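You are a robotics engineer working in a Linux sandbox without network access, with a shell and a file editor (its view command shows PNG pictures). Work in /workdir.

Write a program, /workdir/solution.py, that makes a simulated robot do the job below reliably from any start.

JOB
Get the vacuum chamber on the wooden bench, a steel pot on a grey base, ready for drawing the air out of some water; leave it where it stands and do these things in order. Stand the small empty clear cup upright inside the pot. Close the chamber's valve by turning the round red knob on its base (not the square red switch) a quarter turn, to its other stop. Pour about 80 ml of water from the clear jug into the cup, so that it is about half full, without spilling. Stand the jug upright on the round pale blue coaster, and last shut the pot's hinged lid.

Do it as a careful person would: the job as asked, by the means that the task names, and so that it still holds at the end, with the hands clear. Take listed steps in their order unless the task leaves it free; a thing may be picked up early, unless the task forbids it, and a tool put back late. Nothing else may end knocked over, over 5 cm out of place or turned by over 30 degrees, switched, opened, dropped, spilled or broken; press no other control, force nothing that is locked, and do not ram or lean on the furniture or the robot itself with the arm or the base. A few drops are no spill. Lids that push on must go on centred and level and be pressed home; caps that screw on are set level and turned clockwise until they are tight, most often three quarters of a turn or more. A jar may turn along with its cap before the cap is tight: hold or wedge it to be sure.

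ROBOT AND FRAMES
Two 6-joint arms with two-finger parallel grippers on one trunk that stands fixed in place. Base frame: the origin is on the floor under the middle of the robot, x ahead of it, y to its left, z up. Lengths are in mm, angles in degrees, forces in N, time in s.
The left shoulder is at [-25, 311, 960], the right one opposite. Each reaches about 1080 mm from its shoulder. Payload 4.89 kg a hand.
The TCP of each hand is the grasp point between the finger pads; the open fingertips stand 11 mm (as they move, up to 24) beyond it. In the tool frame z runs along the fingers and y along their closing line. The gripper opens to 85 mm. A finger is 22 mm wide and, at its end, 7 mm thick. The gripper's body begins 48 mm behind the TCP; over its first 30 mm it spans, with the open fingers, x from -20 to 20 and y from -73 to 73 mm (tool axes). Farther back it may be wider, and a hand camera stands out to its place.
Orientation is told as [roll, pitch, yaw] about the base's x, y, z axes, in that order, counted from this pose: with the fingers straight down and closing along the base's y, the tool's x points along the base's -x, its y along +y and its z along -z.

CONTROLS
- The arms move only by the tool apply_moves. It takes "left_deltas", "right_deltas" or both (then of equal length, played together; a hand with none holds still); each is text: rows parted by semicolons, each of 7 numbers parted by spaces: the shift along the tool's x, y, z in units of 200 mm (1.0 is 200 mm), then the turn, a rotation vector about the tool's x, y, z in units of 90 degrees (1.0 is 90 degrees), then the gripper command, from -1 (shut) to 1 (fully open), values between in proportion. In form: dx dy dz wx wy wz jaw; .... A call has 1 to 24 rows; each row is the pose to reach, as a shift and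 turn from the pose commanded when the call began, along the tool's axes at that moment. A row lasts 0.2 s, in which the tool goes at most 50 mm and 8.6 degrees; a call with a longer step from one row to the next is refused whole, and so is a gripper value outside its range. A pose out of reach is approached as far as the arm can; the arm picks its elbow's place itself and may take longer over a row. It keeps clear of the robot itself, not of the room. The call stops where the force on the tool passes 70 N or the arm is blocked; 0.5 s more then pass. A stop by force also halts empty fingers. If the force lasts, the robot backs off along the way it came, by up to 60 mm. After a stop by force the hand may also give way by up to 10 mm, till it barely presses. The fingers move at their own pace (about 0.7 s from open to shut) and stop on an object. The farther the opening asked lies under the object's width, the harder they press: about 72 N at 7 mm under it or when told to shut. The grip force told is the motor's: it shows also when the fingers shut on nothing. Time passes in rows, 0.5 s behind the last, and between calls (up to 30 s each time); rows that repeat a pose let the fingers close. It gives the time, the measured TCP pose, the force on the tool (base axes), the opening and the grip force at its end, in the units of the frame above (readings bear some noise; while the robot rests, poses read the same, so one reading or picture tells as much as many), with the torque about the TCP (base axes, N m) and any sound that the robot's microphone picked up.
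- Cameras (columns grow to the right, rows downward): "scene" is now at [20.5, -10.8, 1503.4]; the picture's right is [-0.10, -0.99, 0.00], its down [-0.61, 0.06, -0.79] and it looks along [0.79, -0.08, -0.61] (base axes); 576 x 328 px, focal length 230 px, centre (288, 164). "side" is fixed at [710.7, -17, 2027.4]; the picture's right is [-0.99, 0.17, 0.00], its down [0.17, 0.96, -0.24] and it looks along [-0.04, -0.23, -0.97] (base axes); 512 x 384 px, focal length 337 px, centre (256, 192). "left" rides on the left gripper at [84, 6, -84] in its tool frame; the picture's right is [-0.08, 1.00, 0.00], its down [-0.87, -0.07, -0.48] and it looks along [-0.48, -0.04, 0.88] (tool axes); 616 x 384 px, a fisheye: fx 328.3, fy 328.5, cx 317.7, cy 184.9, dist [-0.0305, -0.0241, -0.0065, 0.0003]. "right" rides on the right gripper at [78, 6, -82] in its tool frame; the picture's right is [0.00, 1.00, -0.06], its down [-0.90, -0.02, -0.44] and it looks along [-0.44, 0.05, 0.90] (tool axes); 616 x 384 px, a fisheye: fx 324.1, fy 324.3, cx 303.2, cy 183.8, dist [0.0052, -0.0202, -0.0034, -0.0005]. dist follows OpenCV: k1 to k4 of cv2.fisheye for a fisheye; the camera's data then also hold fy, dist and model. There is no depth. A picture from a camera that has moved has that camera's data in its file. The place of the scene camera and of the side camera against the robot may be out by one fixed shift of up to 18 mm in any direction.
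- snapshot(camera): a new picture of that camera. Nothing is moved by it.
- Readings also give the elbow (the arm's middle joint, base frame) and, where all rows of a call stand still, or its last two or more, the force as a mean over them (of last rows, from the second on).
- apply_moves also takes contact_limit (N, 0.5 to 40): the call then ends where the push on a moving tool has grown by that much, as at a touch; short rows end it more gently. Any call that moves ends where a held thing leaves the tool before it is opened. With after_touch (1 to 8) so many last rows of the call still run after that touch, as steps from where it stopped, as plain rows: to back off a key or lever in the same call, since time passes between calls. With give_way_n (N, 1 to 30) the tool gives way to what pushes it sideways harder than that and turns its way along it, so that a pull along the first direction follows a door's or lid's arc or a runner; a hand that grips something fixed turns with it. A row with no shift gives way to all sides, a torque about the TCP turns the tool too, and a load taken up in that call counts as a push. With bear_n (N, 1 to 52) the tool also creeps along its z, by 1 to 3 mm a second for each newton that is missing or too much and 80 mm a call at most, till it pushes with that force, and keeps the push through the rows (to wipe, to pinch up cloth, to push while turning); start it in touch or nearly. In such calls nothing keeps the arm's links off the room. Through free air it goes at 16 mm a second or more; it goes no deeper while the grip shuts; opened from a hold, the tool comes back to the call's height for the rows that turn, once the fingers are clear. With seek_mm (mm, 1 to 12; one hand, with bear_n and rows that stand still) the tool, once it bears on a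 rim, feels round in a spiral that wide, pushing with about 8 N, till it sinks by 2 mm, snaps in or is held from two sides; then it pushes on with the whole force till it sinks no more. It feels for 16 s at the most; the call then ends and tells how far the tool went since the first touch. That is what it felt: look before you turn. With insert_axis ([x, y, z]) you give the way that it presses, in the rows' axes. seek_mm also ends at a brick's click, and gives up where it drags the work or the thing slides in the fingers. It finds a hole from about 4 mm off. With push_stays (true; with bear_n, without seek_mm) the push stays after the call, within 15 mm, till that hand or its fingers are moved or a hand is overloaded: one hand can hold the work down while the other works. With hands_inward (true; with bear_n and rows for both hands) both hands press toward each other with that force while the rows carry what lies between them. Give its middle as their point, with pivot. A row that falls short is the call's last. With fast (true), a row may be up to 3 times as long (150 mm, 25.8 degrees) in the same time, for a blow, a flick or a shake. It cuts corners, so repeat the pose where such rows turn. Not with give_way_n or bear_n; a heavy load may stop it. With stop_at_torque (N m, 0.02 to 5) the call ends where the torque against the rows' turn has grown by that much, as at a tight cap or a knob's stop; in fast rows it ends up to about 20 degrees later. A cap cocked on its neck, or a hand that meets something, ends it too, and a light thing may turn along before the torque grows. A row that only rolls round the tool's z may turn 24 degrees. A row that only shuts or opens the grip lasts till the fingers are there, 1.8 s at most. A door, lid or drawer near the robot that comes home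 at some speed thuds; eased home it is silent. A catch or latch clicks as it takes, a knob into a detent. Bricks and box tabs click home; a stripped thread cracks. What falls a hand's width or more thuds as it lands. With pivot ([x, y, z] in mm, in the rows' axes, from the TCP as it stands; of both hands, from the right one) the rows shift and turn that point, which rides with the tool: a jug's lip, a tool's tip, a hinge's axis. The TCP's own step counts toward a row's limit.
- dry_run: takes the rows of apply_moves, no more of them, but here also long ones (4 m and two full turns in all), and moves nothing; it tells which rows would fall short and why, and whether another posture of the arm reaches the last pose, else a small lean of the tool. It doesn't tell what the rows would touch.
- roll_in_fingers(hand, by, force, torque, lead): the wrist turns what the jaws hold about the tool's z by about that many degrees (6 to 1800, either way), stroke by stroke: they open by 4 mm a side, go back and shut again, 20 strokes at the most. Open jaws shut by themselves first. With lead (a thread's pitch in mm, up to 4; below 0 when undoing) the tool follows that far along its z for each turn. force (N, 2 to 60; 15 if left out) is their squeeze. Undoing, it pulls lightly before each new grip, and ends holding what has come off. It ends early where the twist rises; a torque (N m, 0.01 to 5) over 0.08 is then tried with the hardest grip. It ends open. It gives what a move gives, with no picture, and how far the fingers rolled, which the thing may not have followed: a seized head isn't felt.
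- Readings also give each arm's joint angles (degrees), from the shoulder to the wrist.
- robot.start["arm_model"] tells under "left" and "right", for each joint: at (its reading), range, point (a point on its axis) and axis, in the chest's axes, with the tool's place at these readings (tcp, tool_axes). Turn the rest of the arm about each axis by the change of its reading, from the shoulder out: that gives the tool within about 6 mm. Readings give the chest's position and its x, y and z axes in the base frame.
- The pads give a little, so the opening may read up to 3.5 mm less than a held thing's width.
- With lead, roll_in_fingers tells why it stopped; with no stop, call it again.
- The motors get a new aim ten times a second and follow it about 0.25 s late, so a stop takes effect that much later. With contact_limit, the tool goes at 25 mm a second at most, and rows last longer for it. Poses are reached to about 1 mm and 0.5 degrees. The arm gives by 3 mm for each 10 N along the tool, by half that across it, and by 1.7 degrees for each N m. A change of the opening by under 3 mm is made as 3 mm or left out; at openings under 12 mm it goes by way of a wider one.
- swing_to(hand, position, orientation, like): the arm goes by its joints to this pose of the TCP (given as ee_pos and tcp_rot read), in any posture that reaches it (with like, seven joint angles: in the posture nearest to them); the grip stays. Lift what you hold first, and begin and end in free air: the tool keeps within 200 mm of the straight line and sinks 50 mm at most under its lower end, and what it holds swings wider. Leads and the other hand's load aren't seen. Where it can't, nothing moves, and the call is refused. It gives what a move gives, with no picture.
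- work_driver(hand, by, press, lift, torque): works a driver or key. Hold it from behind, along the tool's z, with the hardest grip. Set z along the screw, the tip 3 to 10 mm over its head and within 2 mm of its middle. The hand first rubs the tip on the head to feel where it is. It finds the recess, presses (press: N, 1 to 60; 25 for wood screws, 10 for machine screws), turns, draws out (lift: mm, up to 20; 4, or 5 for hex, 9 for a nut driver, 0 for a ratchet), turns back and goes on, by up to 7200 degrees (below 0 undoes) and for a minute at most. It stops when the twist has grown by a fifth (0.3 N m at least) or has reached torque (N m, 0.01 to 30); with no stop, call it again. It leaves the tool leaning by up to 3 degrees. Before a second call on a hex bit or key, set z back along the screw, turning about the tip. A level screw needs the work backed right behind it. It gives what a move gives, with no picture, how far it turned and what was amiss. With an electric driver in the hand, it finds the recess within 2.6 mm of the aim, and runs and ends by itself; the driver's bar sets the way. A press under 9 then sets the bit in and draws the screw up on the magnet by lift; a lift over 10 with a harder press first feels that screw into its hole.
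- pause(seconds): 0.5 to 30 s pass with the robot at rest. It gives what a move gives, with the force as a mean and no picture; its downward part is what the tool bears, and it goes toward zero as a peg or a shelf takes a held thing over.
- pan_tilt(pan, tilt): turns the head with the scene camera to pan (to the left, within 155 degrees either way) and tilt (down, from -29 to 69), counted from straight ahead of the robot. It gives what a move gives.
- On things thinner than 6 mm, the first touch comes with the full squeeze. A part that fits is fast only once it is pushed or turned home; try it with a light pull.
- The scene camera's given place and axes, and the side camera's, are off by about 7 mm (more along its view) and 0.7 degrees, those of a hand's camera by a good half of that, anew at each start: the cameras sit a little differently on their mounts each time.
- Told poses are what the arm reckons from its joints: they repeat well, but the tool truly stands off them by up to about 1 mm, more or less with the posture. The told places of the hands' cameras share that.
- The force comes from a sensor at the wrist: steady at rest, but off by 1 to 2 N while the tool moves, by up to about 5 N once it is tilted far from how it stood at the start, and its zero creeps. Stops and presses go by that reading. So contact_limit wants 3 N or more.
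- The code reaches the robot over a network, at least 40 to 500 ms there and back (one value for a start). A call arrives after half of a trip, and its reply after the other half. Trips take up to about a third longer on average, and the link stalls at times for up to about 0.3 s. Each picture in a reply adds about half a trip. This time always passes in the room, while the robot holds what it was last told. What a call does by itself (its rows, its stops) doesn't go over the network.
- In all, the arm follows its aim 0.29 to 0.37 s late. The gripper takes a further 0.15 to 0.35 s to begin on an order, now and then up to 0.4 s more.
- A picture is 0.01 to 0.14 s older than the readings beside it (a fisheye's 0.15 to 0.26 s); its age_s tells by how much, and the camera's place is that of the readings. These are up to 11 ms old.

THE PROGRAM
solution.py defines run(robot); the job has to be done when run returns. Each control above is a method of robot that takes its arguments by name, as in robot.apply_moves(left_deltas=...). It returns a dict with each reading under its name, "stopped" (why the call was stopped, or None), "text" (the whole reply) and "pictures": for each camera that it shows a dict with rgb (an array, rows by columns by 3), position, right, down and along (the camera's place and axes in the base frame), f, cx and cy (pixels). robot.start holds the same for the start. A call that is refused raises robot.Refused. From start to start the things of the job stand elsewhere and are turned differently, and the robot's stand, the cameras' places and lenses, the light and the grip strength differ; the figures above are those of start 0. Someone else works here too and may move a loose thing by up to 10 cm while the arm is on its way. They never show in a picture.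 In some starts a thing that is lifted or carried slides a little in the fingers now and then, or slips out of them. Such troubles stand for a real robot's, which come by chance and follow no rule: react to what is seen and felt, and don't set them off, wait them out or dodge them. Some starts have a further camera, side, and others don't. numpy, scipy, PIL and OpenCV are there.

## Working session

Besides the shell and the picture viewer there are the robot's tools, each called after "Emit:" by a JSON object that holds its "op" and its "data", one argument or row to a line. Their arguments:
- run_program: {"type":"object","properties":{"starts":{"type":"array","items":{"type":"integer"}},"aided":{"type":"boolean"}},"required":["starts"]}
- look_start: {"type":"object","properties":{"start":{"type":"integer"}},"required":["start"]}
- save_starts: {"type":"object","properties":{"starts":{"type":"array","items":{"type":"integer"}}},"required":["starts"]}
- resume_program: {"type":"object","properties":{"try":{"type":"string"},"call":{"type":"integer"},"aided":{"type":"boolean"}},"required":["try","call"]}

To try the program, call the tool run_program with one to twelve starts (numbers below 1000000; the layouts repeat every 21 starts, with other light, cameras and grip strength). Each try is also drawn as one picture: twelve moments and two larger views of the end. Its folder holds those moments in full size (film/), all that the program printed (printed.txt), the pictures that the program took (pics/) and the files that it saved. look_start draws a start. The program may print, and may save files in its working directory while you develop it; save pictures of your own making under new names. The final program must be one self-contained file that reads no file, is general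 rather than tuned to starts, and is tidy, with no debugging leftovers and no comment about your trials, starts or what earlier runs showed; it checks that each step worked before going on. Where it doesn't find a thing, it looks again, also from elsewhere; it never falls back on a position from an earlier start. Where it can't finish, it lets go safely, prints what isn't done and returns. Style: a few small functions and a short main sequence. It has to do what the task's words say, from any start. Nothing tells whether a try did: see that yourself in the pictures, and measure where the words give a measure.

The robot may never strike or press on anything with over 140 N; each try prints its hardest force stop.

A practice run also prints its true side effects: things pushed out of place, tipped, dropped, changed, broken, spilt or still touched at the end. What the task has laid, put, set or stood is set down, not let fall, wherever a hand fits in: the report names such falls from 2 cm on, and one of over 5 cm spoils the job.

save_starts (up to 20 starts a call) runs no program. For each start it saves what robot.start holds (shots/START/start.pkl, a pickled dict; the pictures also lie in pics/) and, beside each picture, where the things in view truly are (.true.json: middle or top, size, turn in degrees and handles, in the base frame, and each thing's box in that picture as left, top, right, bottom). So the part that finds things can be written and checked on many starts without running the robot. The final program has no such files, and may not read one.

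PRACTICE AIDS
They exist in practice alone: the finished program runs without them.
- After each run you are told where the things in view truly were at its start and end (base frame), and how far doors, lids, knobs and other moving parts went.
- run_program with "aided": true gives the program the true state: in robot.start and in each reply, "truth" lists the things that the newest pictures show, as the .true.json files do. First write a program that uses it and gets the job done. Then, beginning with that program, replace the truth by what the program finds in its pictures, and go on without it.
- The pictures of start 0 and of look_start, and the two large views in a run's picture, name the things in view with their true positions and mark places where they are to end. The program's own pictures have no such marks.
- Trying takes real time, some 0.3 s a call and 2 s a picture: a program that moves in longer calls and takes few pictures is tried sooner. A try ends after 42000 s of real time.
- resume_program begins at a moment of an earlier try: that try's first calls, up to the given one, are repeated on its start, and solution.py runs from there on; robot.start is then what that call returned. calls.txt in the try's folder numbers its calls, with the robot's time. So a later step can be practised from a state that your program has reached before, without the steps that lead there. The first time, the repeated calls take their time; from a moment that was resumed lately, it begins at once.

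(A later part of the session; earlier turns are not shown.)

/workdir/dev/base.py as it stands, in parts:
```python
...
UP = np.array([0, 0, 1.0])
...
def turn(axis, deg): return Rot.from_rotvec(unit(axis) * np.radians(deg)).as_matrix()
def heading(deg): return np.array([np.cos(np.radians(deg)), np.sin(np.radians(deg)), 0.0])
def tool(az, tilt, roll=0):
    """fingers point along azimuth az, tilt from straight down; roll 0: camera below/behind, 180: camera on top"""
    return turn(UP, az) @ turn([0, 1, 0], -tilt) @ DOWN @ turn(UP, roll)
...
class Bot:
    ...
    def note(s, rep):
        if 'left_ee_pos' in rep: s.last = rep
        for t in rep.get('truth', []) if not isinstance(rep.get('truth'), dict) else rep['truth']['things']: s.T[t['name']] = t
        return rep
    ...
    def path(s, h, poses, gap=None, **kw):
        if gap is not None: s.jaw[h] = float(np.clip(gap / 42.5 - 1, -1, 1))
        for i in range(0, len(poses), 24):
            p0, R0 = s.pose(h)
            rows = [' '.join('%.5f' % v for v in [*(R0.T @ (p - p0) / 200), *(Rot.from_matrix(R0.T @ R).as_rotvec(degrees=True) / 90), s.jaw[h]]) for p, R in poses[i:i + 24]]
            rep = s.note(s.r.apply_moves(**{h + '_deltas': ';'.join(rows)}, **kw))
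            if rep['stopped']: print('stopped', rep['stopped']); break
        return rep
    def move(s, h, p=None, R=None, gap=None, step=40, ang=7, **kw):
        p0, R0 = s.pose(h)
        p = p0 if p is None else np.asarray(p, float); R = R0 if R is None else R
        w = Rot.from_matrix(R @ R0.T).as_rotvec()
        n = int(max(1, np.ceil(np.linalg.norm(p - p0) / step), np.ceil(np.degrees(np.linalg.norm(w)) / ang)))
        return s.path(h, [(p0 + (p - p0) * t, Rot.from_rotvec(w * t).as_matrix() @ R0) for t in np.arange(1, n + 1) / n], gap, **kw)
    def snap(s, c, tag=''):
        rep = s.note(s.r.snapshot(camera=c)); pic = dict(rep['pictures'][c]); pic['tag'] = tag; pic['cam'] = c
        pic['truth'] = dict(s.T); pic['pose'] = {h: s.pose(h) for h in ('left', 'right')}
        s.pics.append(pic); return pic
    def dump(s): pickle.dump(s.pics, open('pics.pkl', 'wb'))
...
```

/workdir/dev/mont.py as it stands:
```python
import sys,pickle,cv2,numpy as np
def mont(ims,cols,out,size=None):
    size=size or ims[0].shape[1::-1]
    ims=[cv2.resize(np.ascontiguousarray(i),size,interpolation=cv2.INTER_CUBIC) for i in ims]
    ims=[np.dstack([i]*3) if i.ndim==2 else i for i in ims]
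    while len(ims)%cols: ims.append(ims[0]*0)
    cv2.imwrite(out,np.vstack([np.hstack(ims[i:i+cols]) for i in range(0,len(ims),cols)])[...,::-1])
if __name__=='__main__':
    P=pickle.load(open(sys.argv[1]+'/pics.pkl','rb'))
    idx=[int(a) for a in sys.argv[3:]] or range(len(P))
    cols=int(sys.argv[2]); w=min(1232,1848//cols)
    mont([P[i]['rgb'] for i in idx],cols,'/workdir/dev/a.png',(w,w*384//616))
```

Emit:
{"op": "resume_program", "data": {
  "try": "004_start9",
  "call": 53,
  "aided": true
}}

```text
start 9: the program ran to its end; ended at 371 s after 133 calls; force stops 0; side effects: bench jug tipped; spilled 393 ml or g; something was spilt; picture: runs/006_start9/film.png
truly, at the start (base frame, mm): mixing cup middle [580.0, -291.0, 838.0], turned -168.0 degrees; vacuum chamber pot top [695.0, 57.0, 859.0], turned -88.0 degrees; vacuum chamber vent valve dial middle [577.0, -16.0, 828.0], turned to 90.0 degrees (shut 0.0, open 90.0); water jug middle [668.0, 394.0, 887.0], turned 95.0 degrees; resin coaster middle [587.0, 247.0, 807.0], turned -13.0 degrees; vacuum chamber lid middle [794.0, 61.0, 1052.0], turned to 95.0 degrees (shut 0.0, open 95.0)
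truly, at the end (base frame, mm): mixing cup middle [694.0, 58.0, 894.0], turned -168.0 degrees; vacuum chamber pot top [695.0, 57.0, 859.0], turned -88.0 degrees; vacuum chamber vent valve dial middle [577.0, -16.0, 828.0], turned to 0.0 degrees (shut 0.0, open 90.0); water jug middle [694.0, 320.0, 840.0], turned -152.0 degrees; resin coaster middle [587.0, 247.0, 807.0], turned -13.0 degrees; vacuum chamber lid middle [794.0, 61.0, 1052.0], turned to 95.0 degrees (shut 0.0, open 95.0); vacuum chamber middle [687.0, 57.0, 880.0], turned -88.0 degrees; switch opener lever middle [830.0, 428.0, 1019.0], turned to 60.0 degrees (shut 60.0, open 0.0); vacuum chamber plug middle [762.0, -124.0, 818.0], turned -171.0 degrees; vacuum chamber pump switch middle [571.0, 122.0, 823.0], turned to -0.0 degrees (shut 0.0, open 44.0); keyboard switch middle [848.0, 183.0, 815.0], turned -95.0 degrees; keyboard switch middle [850.0, 147.0, 815.0], turned -89.0 degrees; keyboard switch middle [849.0, 218.0, 815.0], turned -87.0 degrees; switch tray middle [850.0, 183.0, 813.0], turned -88.0 degrees; keyboard switch middle [852.0, 111.0, 815.0], turned -95.0 degrees; keyboard switch middle [847.0, 254.0, 815.0], turned -81.0 degrees
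truly, parts that move: vacuum chamber vent valve dial turns from 0 (shut) to 90 (open) degrees: 90 at the start, 0 to 90 on the way, 0 at the end; vacuum chamber lid turns from 0 (shut) to 95 (open) degrees: 95 at the start, 95 to 95 on the way, 95 at the end; vacuum chamber gauge needle turns from 0 (shut) to 245 (open) degrees: -0 at the start, -0 to -0 on the way, -0 at the end; vacuum chamber pump switch turns from 0 (shut) to 44 (open) degrees: -0 at the start, -0 to -0 on the way, -0 at the end; switch opener lever turns from 60 (shut) to 0 (open) degrees: 60 at the start, 60 to 60 on the way, 60 at the end
0.0], 94, [[633.0, 313.0, 812.0]]) []
71.0 342.4 [1.03, -1.95, 1.06] [0.1, 0.17, 0.14] ([694.0, 320.0, 840.0], 94, [[633.0, 313.0, 812.0]]) []
72.0 343.8 [0.58, -1.62, 1.53] [0.02, 0.1, 0.05] ([694.0, 320.0, 840.0], 94, [[633.0, 313.0, 812.0]]) []
73.0 345.3 [0.75, -1.76, 1.26] [0.07, 0.16, 0.12] ([694.0, 320.0, 840.0], 94, [[633.0, 313.0, 812.0]]) []
74.0 346.8 [0.87, -2.41, 1.52] [0.09, 0.11, 0.1] ([694.0, 320.0, 840.0], 94, [[633.0, 313.0, 812.0]]) []
75.0 348.3 [0.92, -1.68, 1.52] [0.0, 0.14, 0.09] ([694.0, 320.0, 840.0], 94, [[633.0, 313.0, 812.0]]) []
76.0 349.8 [0.55, -1.93, 1.52] [0.05, 0.11, 0.07] ([694.0, 320.0, 840.0], 94, [[633.0, 313.0, 812.0]]) []
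77.0 351.3 [0.44, -2.0, 1.46] [0.03, 0.06, 0.04] ([694.0, 320.0, 840.0], 94, [[633.0, 313.0, 812.0]]) []
78.0 352.8 [0.36, -2.36, 1.26] [0.09, 0.05, 0.03] ([694.0, 320.0, 840.0], 94, [[633.0, 313.0, 812.0]]) []
79.0 354.2 [0.23, -2.21, 1.56] [0.0, 0.06, 0.02] ([694.0, 320.0, 840.0], 94, [[633.0, 313.0, 812.0]]) []
80.0 355.8 [0.4, -2.7, 1.05] [0.12, 0.08, 0.03] ([694.0, 320.0, 840.0], 94, [[633.0, 313.0, 812.0]]) []
81.0 357.2 [0.98, -2.73, 1.5] [0.07, 0.13, 0.14] ([694.0, 320.0, 840.0], 94, [[633.0, 313.0, 812.0]]) []
82.0 358.7 [0.64, -2.7, 1.79] [0.03, 0.07, 0.08] ([694.0, 320.0, 840.0], 94, [[633.0, 313.0, 812.0]]) []
 t 359.8 [693.6, 112.9, 1086.1] [0.2, 52.0, -87.9] F [0.71, -2.68, 1.71] T [0.02, 0.08, 0.08] gap 0.0 40.7 {}
 t 360.8 [693.6, 112.9, 1086.1] [0.2, 52.0, -87.9] F [0.75, -2.69, 1.69] T [0.04, 0.09, 0.1] gap 0.0 40.4 {}
 t 361.9 [693.6, 112.9, 1086.0] [0.2, 52.0, -87.9] F [0.73, -2.67, 1.69] T [0.0, 0.08, 0.1] gap 0.0 40.4 {}
 t 362.9 [693.6, 112.9, 1086.0] [0.2, 52.0, -87.9] F [0.72, -2.67, 1.72] T [0.02, 0.07, 0.09] gap 0.0 40.8 {}
{'name': 'water jug', 'centre': [694.0, 320.0, 840.0], 'size': [140.0, 95.0, 168.0], 'yaw': -152.0, 'tilt': 94, 'foot_top_z': [763.0, 918.0], 'handles': [[633.0, 313.0, 812.0]]} {'name': 'mixing cup', 'centre': [694.0, 58.0, 894.0], 'size': [66.0, 64.0, 70.0], 'yaw': -168.0, 'tilt': 0, 'foot_top_z': [859.0, 929.0]}
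79.0 t 364.9 [692.7, 118.6, 1086.9] [-0.2, 49.2, -88.2] F [1.0, -2.51, 1.28] T [0.16, 0.13, 0.11] gap 0.0 40.3 {}
60 t 367.2 [691.7, 149.8, 1091.4] [-0.1, 29.8, -87.9] F [0.66, -2.15, 1.21] T [0.2, 0.11, 0.05] gap 0.0 40.6 {}
50 t 369.2 [690.9, 161.8, 1093.3] [-0.1, 20.2, -87.9] F [0.59, -1.68, 0.42] T [0.2, 0.07, 0.0] gap 0.0 40.2 {}
40 t 371.3 [691.2, 172.5, 1100.3] [0.0, 9.8, -88.2] F [0.6, -0.94, 0.05] T [0.12, 0.1, 0.01] gap 0.0 40.5 {}
```

```bash
cd /workdir; head -28 runs/006_start9/printed.txt | cut -c1-190
```

```text
(69, 135, 30, 14) 13.9 0.0 ([673.0, 354.0, 886.0], 31, [[674.0, 421.0, 873.0]]) ([660.0, 365.0, 861.0], 63, [[635.0, 410.0, 815.0]])
(63, 135, 30, 14) 13.9 0.0 ([686.0, 318.0, 840.0], 94, [[625.0, 313.0, 812.0]]) ([687.0, 318.0, 840.0], 94, [[625.0, 313.0, 812.0]])
(66, 130, 45, 14) 13.9 0.0 ([688.0, 319.0, 840.0], 94, [[626.0, 314.0, 812.0]]) ([688.0, 319.0, 840.0], 94, [[626.0, 314.0, 812.0]])
(73, 132, 45, 14) 13.9 0.0 ([688.0, 319.0, 840.0], 94, [[626.0, 314.0, 812.0]]) ([688.0, 319.0, 840.0], 94, [[626.0, 314.0, 812.0]])
(80, 112, 60, 14) 13.9 0.1 ([688.0, 319.0, 840.0], 94, [[626.0, 314.0, 812.0]]) ([688.0, 319.0, 840.0], 94, [[626.0, 314.0, 812.0]])
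(76, 122, 60, 14) 13.9 0.0 ([688.0, 319.0, 840.0], 94, [[626.0, 314.0, 812.0]]) ([688.0, 319.0, 840.0], 94, [[626.0, 314.0, 812.0]])
(65, 139, 15, 14) 13.9 0.0 ([688.0, 319.0, 840.0], 94, [[626.0, 314.0, 812.0]]) ([688.0, 319.0, 840.0], 94, [[626.0, 314.0, 812.0]])
(58, 138, 15, 0) 0.0 38.6 ([691.0, 319.0, 840.0], 94, [[629.0, 313.0, 812.0]]) ([691.0, 319.0, 840.0], 94, [[629.0, 313.0, 812.0]])
(66, 141, 0, 0) 0.0 40.8 ([691.0, 319.0, 840.0], 94, [[629.0, 313.0, 812.0]]) ([691.0, 319.0, 840.0], 94, [[629.0, 313.0, 812.0]])
(52, 141, 0, 0) 0.0 41.0 ([694.0, 320.0, 840.0], 94, [[632.0, 313.0, 812.0]]) ([694.0, 320.0, 840.0], 94, [[632.0, 313.0, 812.0]])
(64, 135, 30, 0) 0.0 40.6 ([694.0, 320.0, 840.0], 94, [[633.0, 313.0, 812.0]]) ([694.0, 320.0, 840.0], 94, [[633.0, 313.0, 812.0]])
45 320.8 [0.83, -0.5, 0.74] [0.05, 0.12, 0.04] ([694.0, 320.0, 840.0], 94, [[633.0, 313.0, 812.0]]) []
50 322.2 [0.2, -1.09, 0.79] [0.13, 0.07, 0.01] ([694.0, 320.0, 840.0], 94, [[633.0, 313.0, 812.0]]) []
54 323.7 [0.89, -0.99, 0.59] [0.09, 0.15, 0.07] ([694.0, 320.0, 840.0], 94, [[633.0, 313.0, 812.0]]) []
58 325.1 [0.43, -0.71, 0.9] [0.03, 0.08, 0.03] ([694.0, 320.0, 840.0], 94, [[633.0, 313.0, 812.0]]) []
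60.0 326.5 [0.59, -1.14, 0.99] [0.09, 0.12, 0.03] ([694.0, 320.0, 840.0], 94, [[633.0, 313.0, 812.0]]) []
61.0 327.9 [0.47, -1.39, 0.98] [0.1, 0.07, 0.04] ([694.0, 320.0, 840.0], 94, [[633.0, 313.0, 812.0]]) []
62.0 329.4 [0.12, -1.41, 0.74] [0.14, 0.03, 0.0] ([694.0, 320.0, 840.0], 94, [[633.0, 313.0, 812.0]]) []
63.0 330.8 [0.44, -1.59, 0.9] [0.13, 0.07, 0.02] ([694.0, 320.0, 840.0], 94, [[633.0, 313.0, 812.0]]) []
64.0 332.2 [1.05, -1.27, 1.25] [0.08, 0.16, 0.07] ([694.0, 320.0, 840.0], 94, [[633.0, 313.0, 812.0]]) []
65.0 333.7 [1.08, -1.35, 0.86] [0.11, 0.15, 0.08] ([694.0, 320.0, 840.0], 94, [[633.0, 313.0, 812.0]]) []
66.0 335.1 [0.46, -1.41, 0.83] [0.14, 0.1, 0.03] ([694.0, 320.0, 840.0], 94, [[633.0, 313.0, 812.0]]) []
67.0 336.6 [0.66, -1.57, 1.24] [0.07, 0.14, 0.07] ([694.0, 320.0, 840.0], 94, [[633.0, 313.0, 812.0]]) []
68.0 338.0 [0.39, -1.93, 1.01] [0.12, 0.1, 0.02] ([694.0, 320.0, 840.0], 94, [[633.0, 313.0, 812.0]]) []
69.0 339.5 [0.52, -1.8, 1.07] [0.09, 0.08, 0.07] ([694.0, 320.0, 840.0], 94, [[633.0, 313.0, 812.0]]) []
70.0 340.9 [1.07, -1.54, 1.27] [0.01, 0.14, 0.09] ([694.0, 320.0, 840.0], 94, [[633.0, 313.0, 812.0]]) []
71.0 342.4 [1.03, -1.95, 1.06] [0.1, 0.17, 0.14] ([694.0, 320.0, 840.0], 94, [[633.0, 313.0, 812.0]]) []
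72.0 343.8 [0.58, -1.62, 1.53] [0.02, 0.1, 0.05] ([694.0, 320.0, 840.0], 94, [[633.0, 313.0, 812.0]]) []
```

```bash
cd /workdir; cat > dev/e4.py <<'E'
def run(robot):
    b = Bot(robot); T = b.T
    J = lambda: (T['water jug']['centre'], T['water jug']['tilt'], T['water jug']['handles'])
    pot = np.array(T['vacuum chamber pot']['top']); cup = np.array(T['mixing cup']['centre'])
    pour = pot[0] > 690
    tests = [(69, 135, 30, 14), (63, 135, 30, 14), (66, 130, 45, 14), (73, 132, 45, 14), (80, 112, 60, 14), (76, 122, 60, 14), (65, 139, 15, 14), (58, 138, 15, 0), (66, 141, 0, 0), (52, 141, 0, 0)]
    if pour:
        h = 'right'; tests = [(64, 135, 30, 0)]
        b.move('left', [450, 400, 1250])
        b.move(h, cup + [0, 0, 120]); b.move(h, cup + [0, 0, 22]); b.move(h, gap=59); b.move(h, cup + [0, 0, 220])
        b.move(h, pot + [0, 0, 200]); b.move(h, pot + [0, 0, 58]); b.move(h, gap=75); b.move(h, pot + [0, 0, 200])
        b.move('right', pot + [0, -90, 170], tool(80, 10, 0))
    h = 'left'; back = 90
    for r, z, tilt, g in tests:
        j = T['water jug']; hd = heading(j['yaw']); o = np.array(j['centre']) - hd * 22.5 - UP * 84
        if j['tilt'] > 3: return
        R = tool(j['yaw'] + 180, tilt); p = o + hd * r + UP * z
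        b.move(h, p - R[:, 2] * back, R, gap=35); back = 15
        b.move(h, p, R, step=15); j0 = J()
        rep = b.move(h, gap=g)
        rep = b.move(h, p + UP * 20, R, step=8); print((r, z, tilt, g), rep['left_finger_gap'], rep['left_grasp_force'], j0, J())
        if pour: break
        b.move(h, p, R, step=8)
        b.move(h, gap=35)
    if not pour: return
    az = -88
    def pose(th, lip):
        M = turn(heading(az + 90), th)
        return lip + M @ (-heading(az) * (48 + r) + UP * (z - 168)), M @ tool(az, tilt)
    def lip(th): return pot - heading(az) * 8 + UP * (99 + 12 + 70 / np.tan(np.radians(th)))
    b.move(h, p + UP * 100)
    b.move(h, *pose(0, pot - heading(az) * 130 + UP * 200))
    b.move(h, *pose(40, lip(40)), ang=4); b.snap('right')
    seen = 0
    for th in [46, 52, 56] + list(np.arange(58, 84, 1.5)):
        rep = b.path(h, [pose(th, lip(th))] * 3); F = [rep['left_mean force'][2]] + [b.note(robot.pause(seconds=0.5))['left_mean force'][2] for i in range(2)]
        print(th, rep['time'], F, rep['left_wrist_torque'], J(), [k for k in rep if 'sound' in k or 'heard' in k])
        if th > 63: b.snap('right', th)
        if seen or F[2] - F[0] > 0.1: seen += 1
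        if seen > 4: break
    b.snap('left'); print(T['water jug'], T['mixing cup'])
    for th in [th - 3, 60, 50, 40]:
        b.move(h, *pose(th, lip(th)))
    b.move(h, *pose(0, pot - heading(az) * 130 + UP * 200)); b.snap('right')
    b.move('right', pot + [0, 0, 150], tool(0, 0, 0)); b.snap('right')
    b.dump()
E
cat dev/base.py dev/e4.py > solution.py
```

```text
(no output)
```

Emit:
{"op": "run_program", "data": {
  "starts": [9,13],
  "aided": true
}}

```text
start 9: the program crashed; ended at 61 s after 44 calls; force stops 0; side effects: bench jug was dropped, not set down; picture: runs/007_start9/film.png
truly, at the start (base frame, mm): mixing cup middle [580.0, -291.0, 838.0], turned -168.0 degrees; vacuum chamber pot top [695.0, 57.0, 859.0], turned -88.0 degrees; vacuum chamber vent valve dial middle [577.0, -16.0, 828.0], turned to 90.0 degrees (shut 0.0, open 90.0); water jug middle [668.0, 394.0, 887.0], turned 95.0 degrees; resin coaster middle [587.0, 247.0, 807.0], turned -13.0 degrees; vacuum chamber lid middle [794.0, 61.0, 1052.0], turned to 95.0 degrees (shut 0.0, open 95.0)
truly, at the end (base frame, mm): mixing cup middle [693.0, 58.0, 894.0], turned -168.0 degrees; vacuum chamber pot top [695.0, 57.0, 859.0], turned -88.0 degrees; vacuum chamber vent valve dial middle [577.0, -16.0, 828.0], turned to 90.0 degrees (shut 0.0, open 90.0); water jug middle [682.0, 481.0, 887.0], turned 60.0 degrees; resin coaster middle [587.0, 247.0, 807.0], turned -13.0 degrees; vacuum chamber lid middle [794.0, 61.0, 1052.0], turned to 95.0 degrees (shut 0.0, open 95.0); vacuum chamber middle [687.0, 56.0, 880.0], turned -88.0 degrees; vacuum chamber plug middle [762.0, -124.0, 818.0], turned -174.0 degrees; vacuum chamber cord middle [841.0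, -75.0, 822.0]; hot-swap switch middle [846.0, 33.0, 811.0], turned -88.0 degrees; circuit board middle [878.0, -69.0, 818.0], turned -125.0 degrees; vacuum chamber pump switch middle [571.0, 122.0, 823.0], turned to -0.0 degrees (shut 0.0, open 44.0); silicone solder mat middle [878.0, -69.0, 810.0], turned -125.0 degrees; keyboard switch middle [852.0, 111.0, 815.0], turned -95.0 degrees; artisan keycap middle [910.0, 48.0, 813.0], turned -95.0 degrees; keyboard switch middle [848.0, 183.0, 815.0], turned -95.0 degrees
truly, parts that move: vacuum chamber vent valve dial turns from 0 (shut) to 90 (open) degrees: 90 at the start, 90 to 90 on the way, 90 at the end; vacuum chamber lid turns from 0 (shut) to 95 (open) degrees: 95 at the start, 95 to 95 on the way, 95 at the end; switch opener lever turns from 60 (shut) to 0 (open) degrees: 60 at the start, 60 to 60 on the way, 60 at the end; test keyboard control key slides from 0 (shut) to 4 (open) mm: -0 at the start, -0 to -0 on the way, -0 at the end; test keyboard system key slides from 0 (shut) to 4 (open) mm: -0 at the start, -0 to -0 on the way, -0 at the end; test keyboard alt key slides from 0 (shut) to 4 (open) mm: -0 at the start, -0 to -0 on the way, -0 at the end; test keyboard shift key slides from 0 (shut) to 4 (open) mm: -0 at the start, -0 to -0 on the way, -0 at the end; test keyboard z key slides from 0 (shut) to 4 (open) mm: -0 at the start, -0 to -0 on the way, -0 at the end
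(64, 135, 30, 0) 17.1 50.8 ([668.0, 394.0, 887.0], 0, [[662.0, 458.0, 910.0]]) ([668.0, 395.0, 906.0], 1, [[662.0, 459.0, 930.0]])
stopped stopped in row 2 (left hand): the held thing left the tool; the commanded pose is now the measured one
46 35.1 [0.84, 0.77, 0.73] [0.04, -0.03, -0.02] ([682.0, 481.0, 887.0], 0, [[714.0, 536.0, 910.0]]) []
52 38.4 [1.18, 1.08, 1.08] [0.13, -0.07, -0.03] ([682.0, 481.0, 887.0], 0, [[714.0, 536.0, 910.0]]) []
56 41.7 [1.15, 1.22, 1.19] [0.02, 0.03, 0.01] ([682.0, 481.0, 887.0], 0, [[714.0, 536.0, 910.0]]) []
58.0 45.0 [1.12, 1.12, 1.1] [0.04, -0.03, -0.02] ([682.0, 481.0, 887.0], 0, [[714.0, 536.0, 910.0]]) []
59.5 48.4 [1.2, 1.16, 1.17] [0.16, 0.0, -0.02] ([682.0, 481.0, 887.0], 0, [[714.0, 536.0, 910.0]]) []
61.0 51.7 [1.57, 1.57, 1.6] [0.04, 0.05, 0.01] ([682.0, 481.0, 887.0], 0, [[714.0, 536.0, 910.0]]) []
62.5 55.0 [0.98, 0.88, 0.86] [0.04, 0.03, 0.01] ([682.0, 481.0, 887.0], 0, [[714.0, 536.0, 910.0]]) []
64.0 58.3 [1.34, 1.43, 1.44] [0.11, 0.06, 0.03] ([682.0, 481.0, 887.0], 0, [[714.0, 536.0, 910.0]]) []
Traceback (most recent call last):
  File "solution.py", line 97, in run
    rep = b.path(h, [pose(th, lip(th))] * 3); F = [rep['left_mean force'][2]] + [b.note(robot.pause(seconds=0.5))['left_mean force'][2] for i in range(2)]
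                                                   ~~~^^^^^^^^^^^^^^^^^^^
KeyError: 'left_mean force'

start 13: the program ran to its end; ended at 94 s after 60 calls; force stops 0; side effects: none; picture: runs/007_start13/film.png
truly, at the start (base frame, mm): mixing cup middle [446.0, -516.0, 828.0], turned -138.0 degrees; vacuum chamber pot top [584.0, -92.0, 849.0], turned -92.0 degrees; vacuum chamber vent valve dial middle [461.0, -155.0, 818.0], turned to 90.0 degrees (shut 0.0, open 90.0); water jug middle [615.0, 408.0, 877.0], turned 62.0 degrees; resin coaster middle [492.0, 136.0, 797.0], turned 169.0 degrees; vacuum chamber lid middle [683.0, -96.0, 1042.0], turned to 95.0 degrees (shut 0.0, open 95.0)
truly, at the end (base frame, mm): mixing cup middle [446.0, -516.0, 828.0], turned -138.0 degrees; vacuum chamber pot top [584.0, -92.0, 849.0], turned -92.0 degrees; vacuum chamber vent valve dial middle [461.0, -155.0, 818.0], turned to 90.0 degrees (shut 0.0, open 90.0); water jug middle [616.0, 411.0, 877.0], turned 62.0 degrees; resin coaster middle [492.0, 136.0, 797.0], turned 169.0 degrees; vacuum chamber lid middle [683.0, -96.0, 1042.0], turned to 95.0 degrees (shut 0.0, open 95.0); switch opener lever middle [754.0, 305.0, 1009.0], turned to 60.0 degrees (shut 60.0, open 0.0); electric screwdriver middle [598.0, 615.0, 801.0], turned -12.0 degrees; switch opener middle [762.0, 305.0, 859.0], turned -89.0 degrees; rechargeable battery middle [818.0, 482.0, 804.0], turned -92.0 degrees; rechargeable battery middle [821.0, 518.0, 804.0], turned -93.0 degrees; battery tray middle [819.0, 518.0, 803.0], turned -92.0 degrees; rechargeable battery middle [820.0, 556.0, 804.0], turned -93.0 degrees; lubing brush middle [929.0, 399.0, 872.0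], turned -92.0 degrees; brush pot middle [929.0, 399.0, 820.0], turned -92.0 degrees; stem lubing plate middle [928.0, 494.0, 798.0], turned -92.0 degrees
truly, parts that move: vacuum chamber vent valve dial turns from 0 (shut) to 90 (open) degrees: 90 at the start, 90 to 90 on the way, 90 at the end; vacuum chamber lid turns from 0 (shut) to 95 (open) degrees: 95 at the start, 95 to 95 on the way, 95 at the end; switch opener lever turns from 60 (shut) to 0 (open) degrees: 60 at the start, 60 to 60 on the way, 60 at the end
(69, 135, 30, 14) 16.4 16.2 ([615.0, 408.0, 877.0], 0, [[645.0, 465.0, 900.0]]) ([622.0, 421.0, 888.0], 13, [[649.0, 472.0, 925.0]])
(63, 135, 30, 14) 17.2 23.1 ([615.0, 408.0, 877.0], 0, [[645.0, 465.0, 900.0]]) ([615.0, 409.0, 896.0], 1, [[645.0, 465.0, 919.0]])
(66, 130, 45, 14) 16.1 20.7 ([615.0, 407.0, 877.0], 0, [[646.0, 464.0, 900.0]]) ([616.0, 407.0, 894.0], 1, [[646.0, 464.0, 918.0]])
(73, 132, 45, 14) 16.1 19.7 ([614.0, 406.0, 877.0], 0, [[644.0, 463.0, 900.0]]) ([619.0, 414.0, 886.0], 10, [[647.0, 467.0, 921.0]])
(80, 112, 60, 14) 16.1 18.6 ([614.0, 408.0, 877.0], 0, [[644.0, 465.0, 900.0]]) ([616.0, 412.0, 886.0], 10, [[644.0, 465.0, 920.0]])
(76, 122, 60, 14) 16.1 17.9 ([614.0, 409.0, 877.0], 0, [[645.0, 466.0, 900.0]]) ([617.0, 414.0, 886.0], 10, [[645.0, 467.0, 920.0]])
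(65, 139, 15, 14) 17.2 26.6 ([615.0, 410.0, 877.0], 0, [[645.0, 467.0, 900.0]]) ([623.0, 424.0, 890.0], 14, [[650.0, 474.0, 928.0]])
(58, 138, 15, 0) 21.6 92.8 ([616.0, 413.0, 877.0], 0, [[647.0, 469.0, 900.0]]) ([616.0, 413.0, 896.0], 0, [[646.0, 470.0, 919.0]])
(66, 141, 0, 0) 17.2 92.6 ([616.0, 413.0, 877.0], 0, [[647.0, 469.0, 900.0]]) ([617.0, 413.0, 898.0], 0, [[646.0, 470.0, 921.0]])
(52, 141, 0, 0) 23.9 92.8 ([617.0, 413.0, 877.0], 0, [[647.0, 470.0, 900.0]]) ([616.0, 412.0, 894.0], 2, [[646.0, 468.0, 919.0]])
```

```bash
cd /workdir; head -24 runs/007_start9/calls.txt; ls runs/007_start9/film; ls -la --time-style=full-iso runs/007*/film.png runs/007*/calls.txt
```

```text
1 1.6 s apply_moves
2 4.5 s apply_moves
3 5.7 s apply_moves
4 7.1 s apply_moves
5 8.7 s apply_moves
6 12.2 s apply_moves
7 14.4 s apply_moves
8 15.7 s apply_moves
9 17.1 s apply_moves
10 20.1 s apply_moves
11 23.4 s apply_moves
12 25.5 s apply_moves
13 26.9 s apply_moves
14 28.3 s apply_moves
15 29.5 s apply_moves
16 31.0 s apply_moves
17 33.8 s apply_moves
18 33.9 s snapshot
19 35.1 s apply_moves
20 36.2 s pause
21 37.2 s pause
22 38.4 s apply_moves
23 39.5 s pause
24 40.5 s pause
00_0s.png
01_6s.png
02_12s.png
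03_20s.png
04_25s.png
05_31s.png
06_36s.png
07_42s.png
08_47s.png
09_53s.png
10_58s.png
11_61s.png
-rw-r--r-- 1 agent agent    1307 1970-01-01 00:00:00.000000000 +0000 runs/007_start13/calls.txt
-rw-r--r-- 1 agent agent 1700630 1970-01-01 00:00:00.000000000 +0000 runs/007_start13/film.png
-rw-r--r-- 1 agent agent     852 1970-01-01 00:00:00.000000000 +0000 runs/007_start9/calls.txt
-rw-r--r-- 1 agent agent 1625387 1970-01-01 00:00:00.000000000 +0000 runs/007_start9/film.png
```

View /workdir/runs/007_start9/film.png

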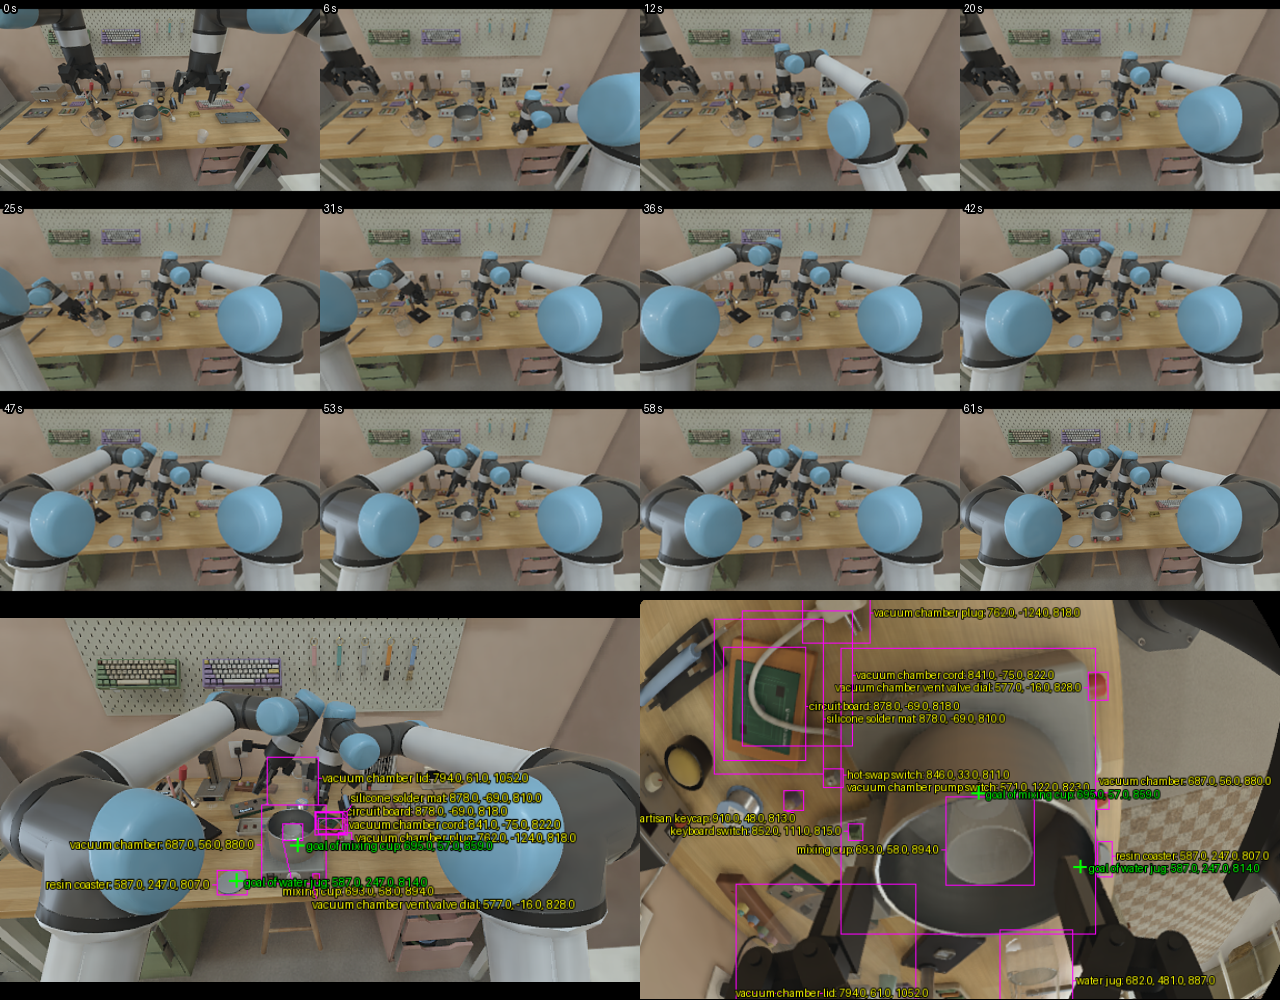

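```bash
cd /workdir; cat > dev/e4.py <<'E'
def run(robot):
    b = Bot(robot); T = b.T
    J = lambda: (T['water jug']['centre'], T['water jug']['tilt'], T['water jug']['handles'])
    pot = np.array(T['vacuum chamber pot']['top']); cup = np.array(T['mixing cup']['centre'])
    h = 'right'
    b.move('left', [450, 400, 1250])
    b.move(h, cup + [0, 0, 120]); cup = np.array(T['mixing cup']['centre']); b.move(h, cup + [0, 0, 100]); b.move(h, cup + [0, 0, 22]); b.move(h, gap=59); b.move(h, cup + [0, 0, 220])
    b.move(h, pot + [0, 0, 200]); b.move(h, pot + [0, 0, 58]); b.move(h, gap=75); b.move(h, pot + [0, 0, 150]); b.snap('right', 'empty'); b.move(h, pot + [0, 0, 200])
    b.move('right', pot + [0, -130, 260], tool(80, 35, 0))
    h = 'left'; r, z, tilt = 65, 132, 35
    az = -88
    def pose(th, lip):
        M = turn(heading(az + 90), th)
        return lip + M @ (-heading(az) * (48 + r) + UP * (z - 168)), M @ tool(az, tilt)
    def lip(th): return pot - heading(az) * 8 + UP * (99 + 12 + 70 / np.tan(np.radians(th)))
    for i in range(3):
        b.snap('scene')
        j = T['water jug']; hd = heading(j['yaw']); o = np.array(j['centre']) - hd * 22.5 - UP * 84
        if j['tilt'] > 3: return
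        R = tool(j['yaw'] + 180, tilt); p = o + hd * r + UP * z
        b.move(h, p - R[:, 2] * 90 + UP * 50, R, gap=35); b.move(h, p - R[:, 2] * 60, R)
        b.move(h, p, R, step=15); j0 = J()
        rep = b.move(h, gap=0)
        for q in [(p + UP * 20, R), (p + UP * 60, R), pose(0, pot - heading(az) * 130 + UP * 180)]:
            rep = b.move(h, *q, step=10); print(rep['left_finger_gap'], rep['left_grasp_force'], rep['left_force'], j0, J())
            if rep['stopped']: break
        else: break
    b.move(h, *pose(40, lip(40)), ang=4, step=12)
    seen = 0
    for th in [46, 52, 56] + list(np.arange(58, 84, 1.5)):
        rep = b.path(h, [pose(th, lip(th))]); F = [rep['left_force'][2]]; snd = [k for k in rep if not k.startswith(('left', 'right', 'chest', 'head')) and k not in ('text', 'time', 'stopped', 'truth', 'pictures')]
        if th > 66: b.snap('right', th)
        F += [b.note(robot.pause(seconds=0.5))['left_mean force'][2] for i in range(3)]
        print(th, rep['time'], F, rep['left_wrist_torque'], J(), snd)
        if seen or F[3] - F[1] > 0.06: seen += 1
        if seen > 3: break
    b.snap('left'); print(T['water jug'], T['mixing cup'])
    for th in [th - 3, 60, 50, 40]:
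        b.move(h, *pose(th, lip(th)), ang=3)
    b.move(h, *pose(0, pot - heading(az) * 130 + UP * 200), ang=4, step=12); b.snap('right')
    b.move('right', pot + [0, 0, 150], tool(0, 0, 0)); b.snap('right')
    b.dump()
E
cat dev/base.py dev/e4.py > solution.py
```

```text
(no output)
```

Emit:
{"op": "run_program", "data": {
  "starts": [9,13],
  "aided": true
}}

```text
start 9: the program ran to its end; ended at 74 s after 55 calls; force stops 0; side effects: bench jug is still touched; picture: runs/008_start9/film.png
truly, at the start (base frame, mm): mixing cup middle [580.0, -291.0, 838.0], turned -168.0 degrees; vacuum chamber pot top [695.0, 57.0, 859.0], turned -88.0 degrees; vacuum chamber vent valve dial middle [577.0, -16.0, 828.0], turned to 90.0 degrees (shut 0.0, open 90.0); water jug middle [668.0, 394.0, 887.0], turned 95.0 degrees; resin coaster middle [587.0, 247.0, 807.0], turned -13.0 degrees; vacuum chamber lid middle [794.0, 61.0, 1052.0], turned to 95.0 degrees (shut 0.0, open 95.0)
truly, at the end (base frame, mm): mixing cup middle [695.0, 57.0, 894.0], turned -168.0 degrees; vacuum chamber pot top [695.0, 57.0, 859.0], turned -88.0 degrees; vacuum chamber vent valve dial middle [577.0, -16.0, 828.0], turned to 90.0 degrees (shut 0.0, open 90.0); water jug middle [688.0, 261.0, 970.0], turned 92.0 degrees; resin coaster middle [587.0, 247.0, 807.0], turned -13.0 degrees; vacuum chamber lid middle [794.0, 61.0, 1052.0], turned to 95.0 degrees (shut 0.0, open 95.0); vacuum chamber middle [687.0, 56.0, 880.0], turned -88.0 degrees; switch opener lever middle [830.0, 428.0, 1019.0], turned to 60.0 degrees (shut 60.0, open 0.0); vacuum chamber pump switch middle [571.0, 122.0, 823.0], turned to -0.0 degrees (shut 0.0, open 44.0); keyboard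 switch middle [852.0, 111.0, 815.0], turned -95.0 degrees; keyboard switch middle [850.0, 147.0, 815.0], turned -89.0 degrees; keyboard switch middle [847.0, 254.0, 815.0], turned -81.0 degrees; vacuum chamber cord middle [841.0, -75.0, 822.0]; keyboard switch middle [849.0, 218.0, 815.0], turned -87.0 degrees; vacuum chamber plug middle [762.0, -124.0, 818.0], turned -174.0 degrees; keyboard switch middle [848.0, 183.0, 815.0], turned -95.0 degrees
truly, parts that move: vacuum chamber vent valve dial turns from 0 (shut) to 90 (open) degrees: 90 at the start, 90 to 90 on the way, 90 at the end; vacuum chamber lid turns from 0 (shut) to 95 (open) degrees: 95 at the start, 95 to 95 on the way, 95 at the end; switch opener lever turns from 60 (shut) to 0 (open) degrees: 60 at the start, 60 to 60 on the way, 60 at the end; test keyboard control key slides from 0 (shut) to 4 (open) mm: -0 at the start, -0 to -0 on the way, -0 at the end; test keyboard system key slides from 0 (shut) to 4 (open) mm: -0 at the start, -0 to -0 on the way, -0 at the end; test keyboard alt key slides from 0 (shut) to 4 (open) mm: -0 at the start, -0 to -0 on the way, -0 at the end; test keyboard shift key slides from 0 (shut) to 4 (open) mm: -0 at the start, -0 to -0 on the way, -0 at the end; test keyboard z key slides from 0 (shut) to 4 (open) mm: -0 at the start, -0 to -0 on the way, -0 at the end
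16.7 50.4 [0.4, 0.9, -9.7] ([668.0, 394.0, 887.0], 0, [[662.0, 458.0, 910.0]]) ([667.0, 395.0, 907.0], 1, [[662.0, 459.0, 930.0]])
16.7 50.6 [0.8, 1.0, -9.5] ([668.0, 394.0, 887.0], 0, [[662.0, 458.0, 910.0]]) ([669.0, 394.0, 948.0], 0, [[663.0, 458.0, 970.0]])
16.7 50.8 [1.0, 1.8, -9.4] ([668.0, 394.0, 887.0], 0, [[662.0, 458.0, 910.0]]) ([688.0, 258.0, 955.0], 0, [[685.0, 322.0, 978.0]])
46 39.9 [-7.7, -7.34, -7.37, -7.34] [-0.05, 0.06, 0.01] ([691.0, 180.0, 1030.0], 51, [[691.0, 203.0, 1094.0]]) []
52 43.8 [-7.1, -7.3, -7.31, -7.34] [-0.19, -0.01, -0.01] ([690.0, 179.0, 1029.0], 56, [[689.0, 196.0, 1095.0]]) []
56 47.8 [-7.0, -7.09, -7.08, -7.01] [-0.17, -0.04, -0.03] ([690.0, 179.0, 1029.0], 61, [[690.0, 190.0, 1097.0]]) []
58.0 51.7 [-7.6, -7.33, -7.32, -7.32] [-0.2, 0.05, 0.0] ([691.0, 179.0, 1030.0], 62, [[690.0, 188.0, 1098.0]]) []
59.5 55.7 [-7.4, -7.43, -7.43, -7.4] [-0.18, 0.04, 0.01] ([691.0, 178.0, 1031.0], 64, [[691.0, 186.0, 1098.0]]) []
61.0 59.6 [-6.9, -7.18, -7.24, -7.19] [-0.29, -0.04, -0.04] ([690.0, 177.0, 1031.0], 65, [[690.0, 183.0, 1099.0]]) []
{'name': 'water jug', 'centre': [690.0, 177.0, 1031.0], 'size': [140.0, 95.0, 168.0], 'yaw': 91.0, 'tilt': 65, 'foot_top_z': [932.0, 1131.0], 'handles': [[690.0, 183.0, 1099.0]]} {'name': 'mixing cup', 'centre': [695.0, 57.0, 894.0], 'size': [66.0, 64.0, 70.0], 'yaw': -168.0, 'tilt': 0, 'foot_top_z': [859.0, 929.0]}

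start 13: the program ran to its end; ended at 132 s after 88 calls; force stops 0; side effects: bench jug is still touched; picture: runs/008_start13/film.png
truly, at the start (base frame, mm): mixing cup middle [446.0, -516.0, 828.0], turned -138.0 degrees; vacuum chamber pot top [584.0, -92.0, 849.0], turned -92.0 degrees; vacuum chamber vent valve dial middle [461.0, -155.0, 818.0], turned to 90.0 degrees (shut 0.0, open 90.0); water jug middle [615.0, 408.0, 877.0], turned 62.0 degrees; resin coaster middle [492.0, 136.0, 797.0], turned 169.0 degrees; vacuum chamber lid middle [683.0, -96.0, 1042.0], turned to 95.0 degrees (shut 0.0, open 95.0)
truly, at the end (base frame, mm): mixing cup middle [584.0, -92.0, 884.0], turned -138.0 degrees; vacuum chamber pot top [584.0, -92.0, 849.0], turned -92.0 degrees; vacuum chamber vent valve dial middle [461.0, -155.0, 818.0], turned to 90.0 degrees (shut 0.0, open 90.0); water jug middle [577.0, 107.0, 965.0], turned 92.0 degrees; resin coaster middle [492.0, 136.0, 797.0], turned 169.0 degrees; vacuum chamber lid middle [683.0, -96.0, 1042.0], turned to 95.0 degrees (shut 0.0, open 95.0); vacuum chamber middle [576.0, -92.0, 870.0], turned -92.0 degrees; vacuum chamber pump switch middle [466.0, -17.0, 813.0], turned to -0.0 degrees (shut 0.0, open 44.0); switch opener lever middle [754.0, 305.0, 1009.0], turned to 60.0 degrees (shut 60.0, open 0.0); keyboard switch middle [744.0, -51.0, 805.0], turned -99.0 degrees; keyboard switch middle [746.0, -14.0, 805.0], turned -94.0 degrees; vacuum chamber cord middle [719.0, -236.0, 814.0]; circuit board middle [739.0, -219.0, 808.0], turned -92.0 degrees; vacuum chamber plug middle [637.0, -278.0, 808.0], turned -177.0 degrees; keyboard switch middle [747.0, 21.0, 805.0],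 turned -100.0 degrees; keyboard switch middle [751.0, 92.0, 805.0], turned -86.0 degrees
truly, parts that move: vacuum chamber vent valve dial turns from 0 (shut) to 90 (open) degrees: 90 at the start, 90 to 90 on the way, 90 at the end; vacuum chamber lid turns from 0 (shut) to 95 (open) degrees: 95 at the start, 95 to 95 on the way, 95 at the end; switch opener lever turns from 60 (shut) to 0 (open) degrees: 60 at the start, 60 to 60 on the way, 60 at the end; test keyboard control key slides from 0 (shut) to 4 (open) mm: -0 at the start, -0 to -0 on the way, -0 at the end; test keyboard system key slides from 0 (shut) to 4 (open) mm: -0 at the start, -0 to -0 on the way, -0 at the end; test keyboard alt key slides from 0 (shut) to 4 (open) mm: -0 at the start, -0 to -0 on the way, -0 at the end; test keyboard shift key slides from 0 (shut) to 4 (open) mm: -0 at the start, -0 to -0 on the way, -0 at the end; test keyboard space key slides from 0 (shut) to 4 (open) mm: -0 at the start, -0 to -0 on the way, -0 at the end
16.9 92.2 [-0.1, 0.1, -9.1] ([615.0, 408.0, 877.0], 0, [[645.0, 465.0, 900.0]]) ([616.0, 408.0, 896.0], 1, [[646.0, 465.0, 920.0]])
16.9 92.1 [-1.0, 0.2, -8.7] ([615.0, 408.0, 877.0], 0, [[645.0, 465.0, 900.0]]) ([615.0, 408.0, 937.0], 0, [[646.0, 465.0, 960.0]])
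16.9 91.8 [-1.0, -0.3, -9.3] ([615.0, 408.0, 877.0], 0, [[645.0, 465.0, 900.0]]) ([577.0, 109.0, 946.0], 0, [[575.0, 173.0, 969.0]])
46 52.4 [-7.9, -7.48, -7.42, -7.48] [-0.06, 0.07, 0.02] ([580.0, 26.0, 1020.0], 47, [[579.0, 53.0, 1083.0]]) []
52 57.3 [-7.9, -7.52, -7.52, -7.5] [-0.15, 0.13, 0.05] ([580.0, 26.0, 1019.0], 52, [[579.0, 47.0, 1084.0]]) []
56 62.1 [-7.7, -7.5, -7.54, -7.53] [-0.2, 0.03, 0.03] ([580.0, 25.0, 1019.0], 56, [[579.0, 42.0, 1085.0]]) []
58.0 67.0 [-7.3, -7.28, -7.29, -7.28] [-0.25, 0.07, 0.05] ([580.0, 25.0, 1019.0], 58, [[580.0, 39.0, 1086.0]]) []
59.5 72.0 [-7.0, -7.38, -7.32, -7.35] [-0.25, 0.14, 0.06] ([579.0, 24.0, 1019.0], 60, [[579.0, 37.0, 1086.0]]) []
61.0 76.8 [-7.5, -7.32, -7.31, -7.4] [-0.2, 0.14, 0.06] ([580.0, 23.0, 1020.0], 61, [[580.0, 35.0, 1088.0]]) []
62.5 81.6 [-7.7, -7.7, -7.66, -7.66] [-0.25, 0.15, 0.09] ([580.0, 23.0, 1020.0], 63, [[580.0, 32.0, 1088.0]]) []
64.0 86.5 [-7.7, -7.43, -7.51, -7.52] [-0.24, 0.1, 0.08] ([580.0, 22.0, 1021.0], 64, [[580.0, 30.0, 1088.0]]) []
65.5 91.3 [-7.5, -7.57, -7.6, -7.6] [-0.26, 0.05, 0.05] ([580.0, 21.0, 1022.0], 66, [[580.0, 27.0, 1090.0]]) []
67.0 96.1 [-7.8, -7.77, -7.66, -7.69] [-0.19, 0.16, 0.09] ([580.0, 21.0, 1022.0], 67, [[580.0, 25.0, 1091.0]]) []
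68.5 101.3 [-7.6, -7.38, -7.3, -7.25] [-0.2, 0.1, 0.08] ([580.0, 20.0, 1022.0], 69, [[580.0, 22.0, 1090.0]]) []
70.0 106.7 [-6.9, -6.67, -6.63, -6.58] [-0.23, 0.14, 0.12] ([580.0, 19.0, 1023.0], 70, [[580.0, 20.0, 1091.0]]) []
71.5 111.9 [-6.8, -6.64, -6.63, -6.58] [-0.2, 0.1, 0.1] ([580.0, 17.0, 1024.0], 71, [[579.0, 16.0, 1092.0]]) []
{'name': 'water jug', 'centre': [580.0, 17.0, 1024.0], 'size': [140.0, 95.0, 168.0], 'yaw': 93.0, 'tilt': 71, 'foot_top_z': [930.0, 1118.0], 'handles': [[579.0, 16.0, 1092.0]]} {'name': 'mixing cup', 'centre': [584.0, -92.0, 884.0], 'size': [66.0, 64.0, 70.0], 'yaw': -138.0, 'tilt': 0, 'foot_top_z': [849.0, 919.0]}
```

```bash
cd /workdir; python3 dev/mont.py runs/008_start13 3 0 2 3 4 5 6 7 8
```

```text
(no output)
```

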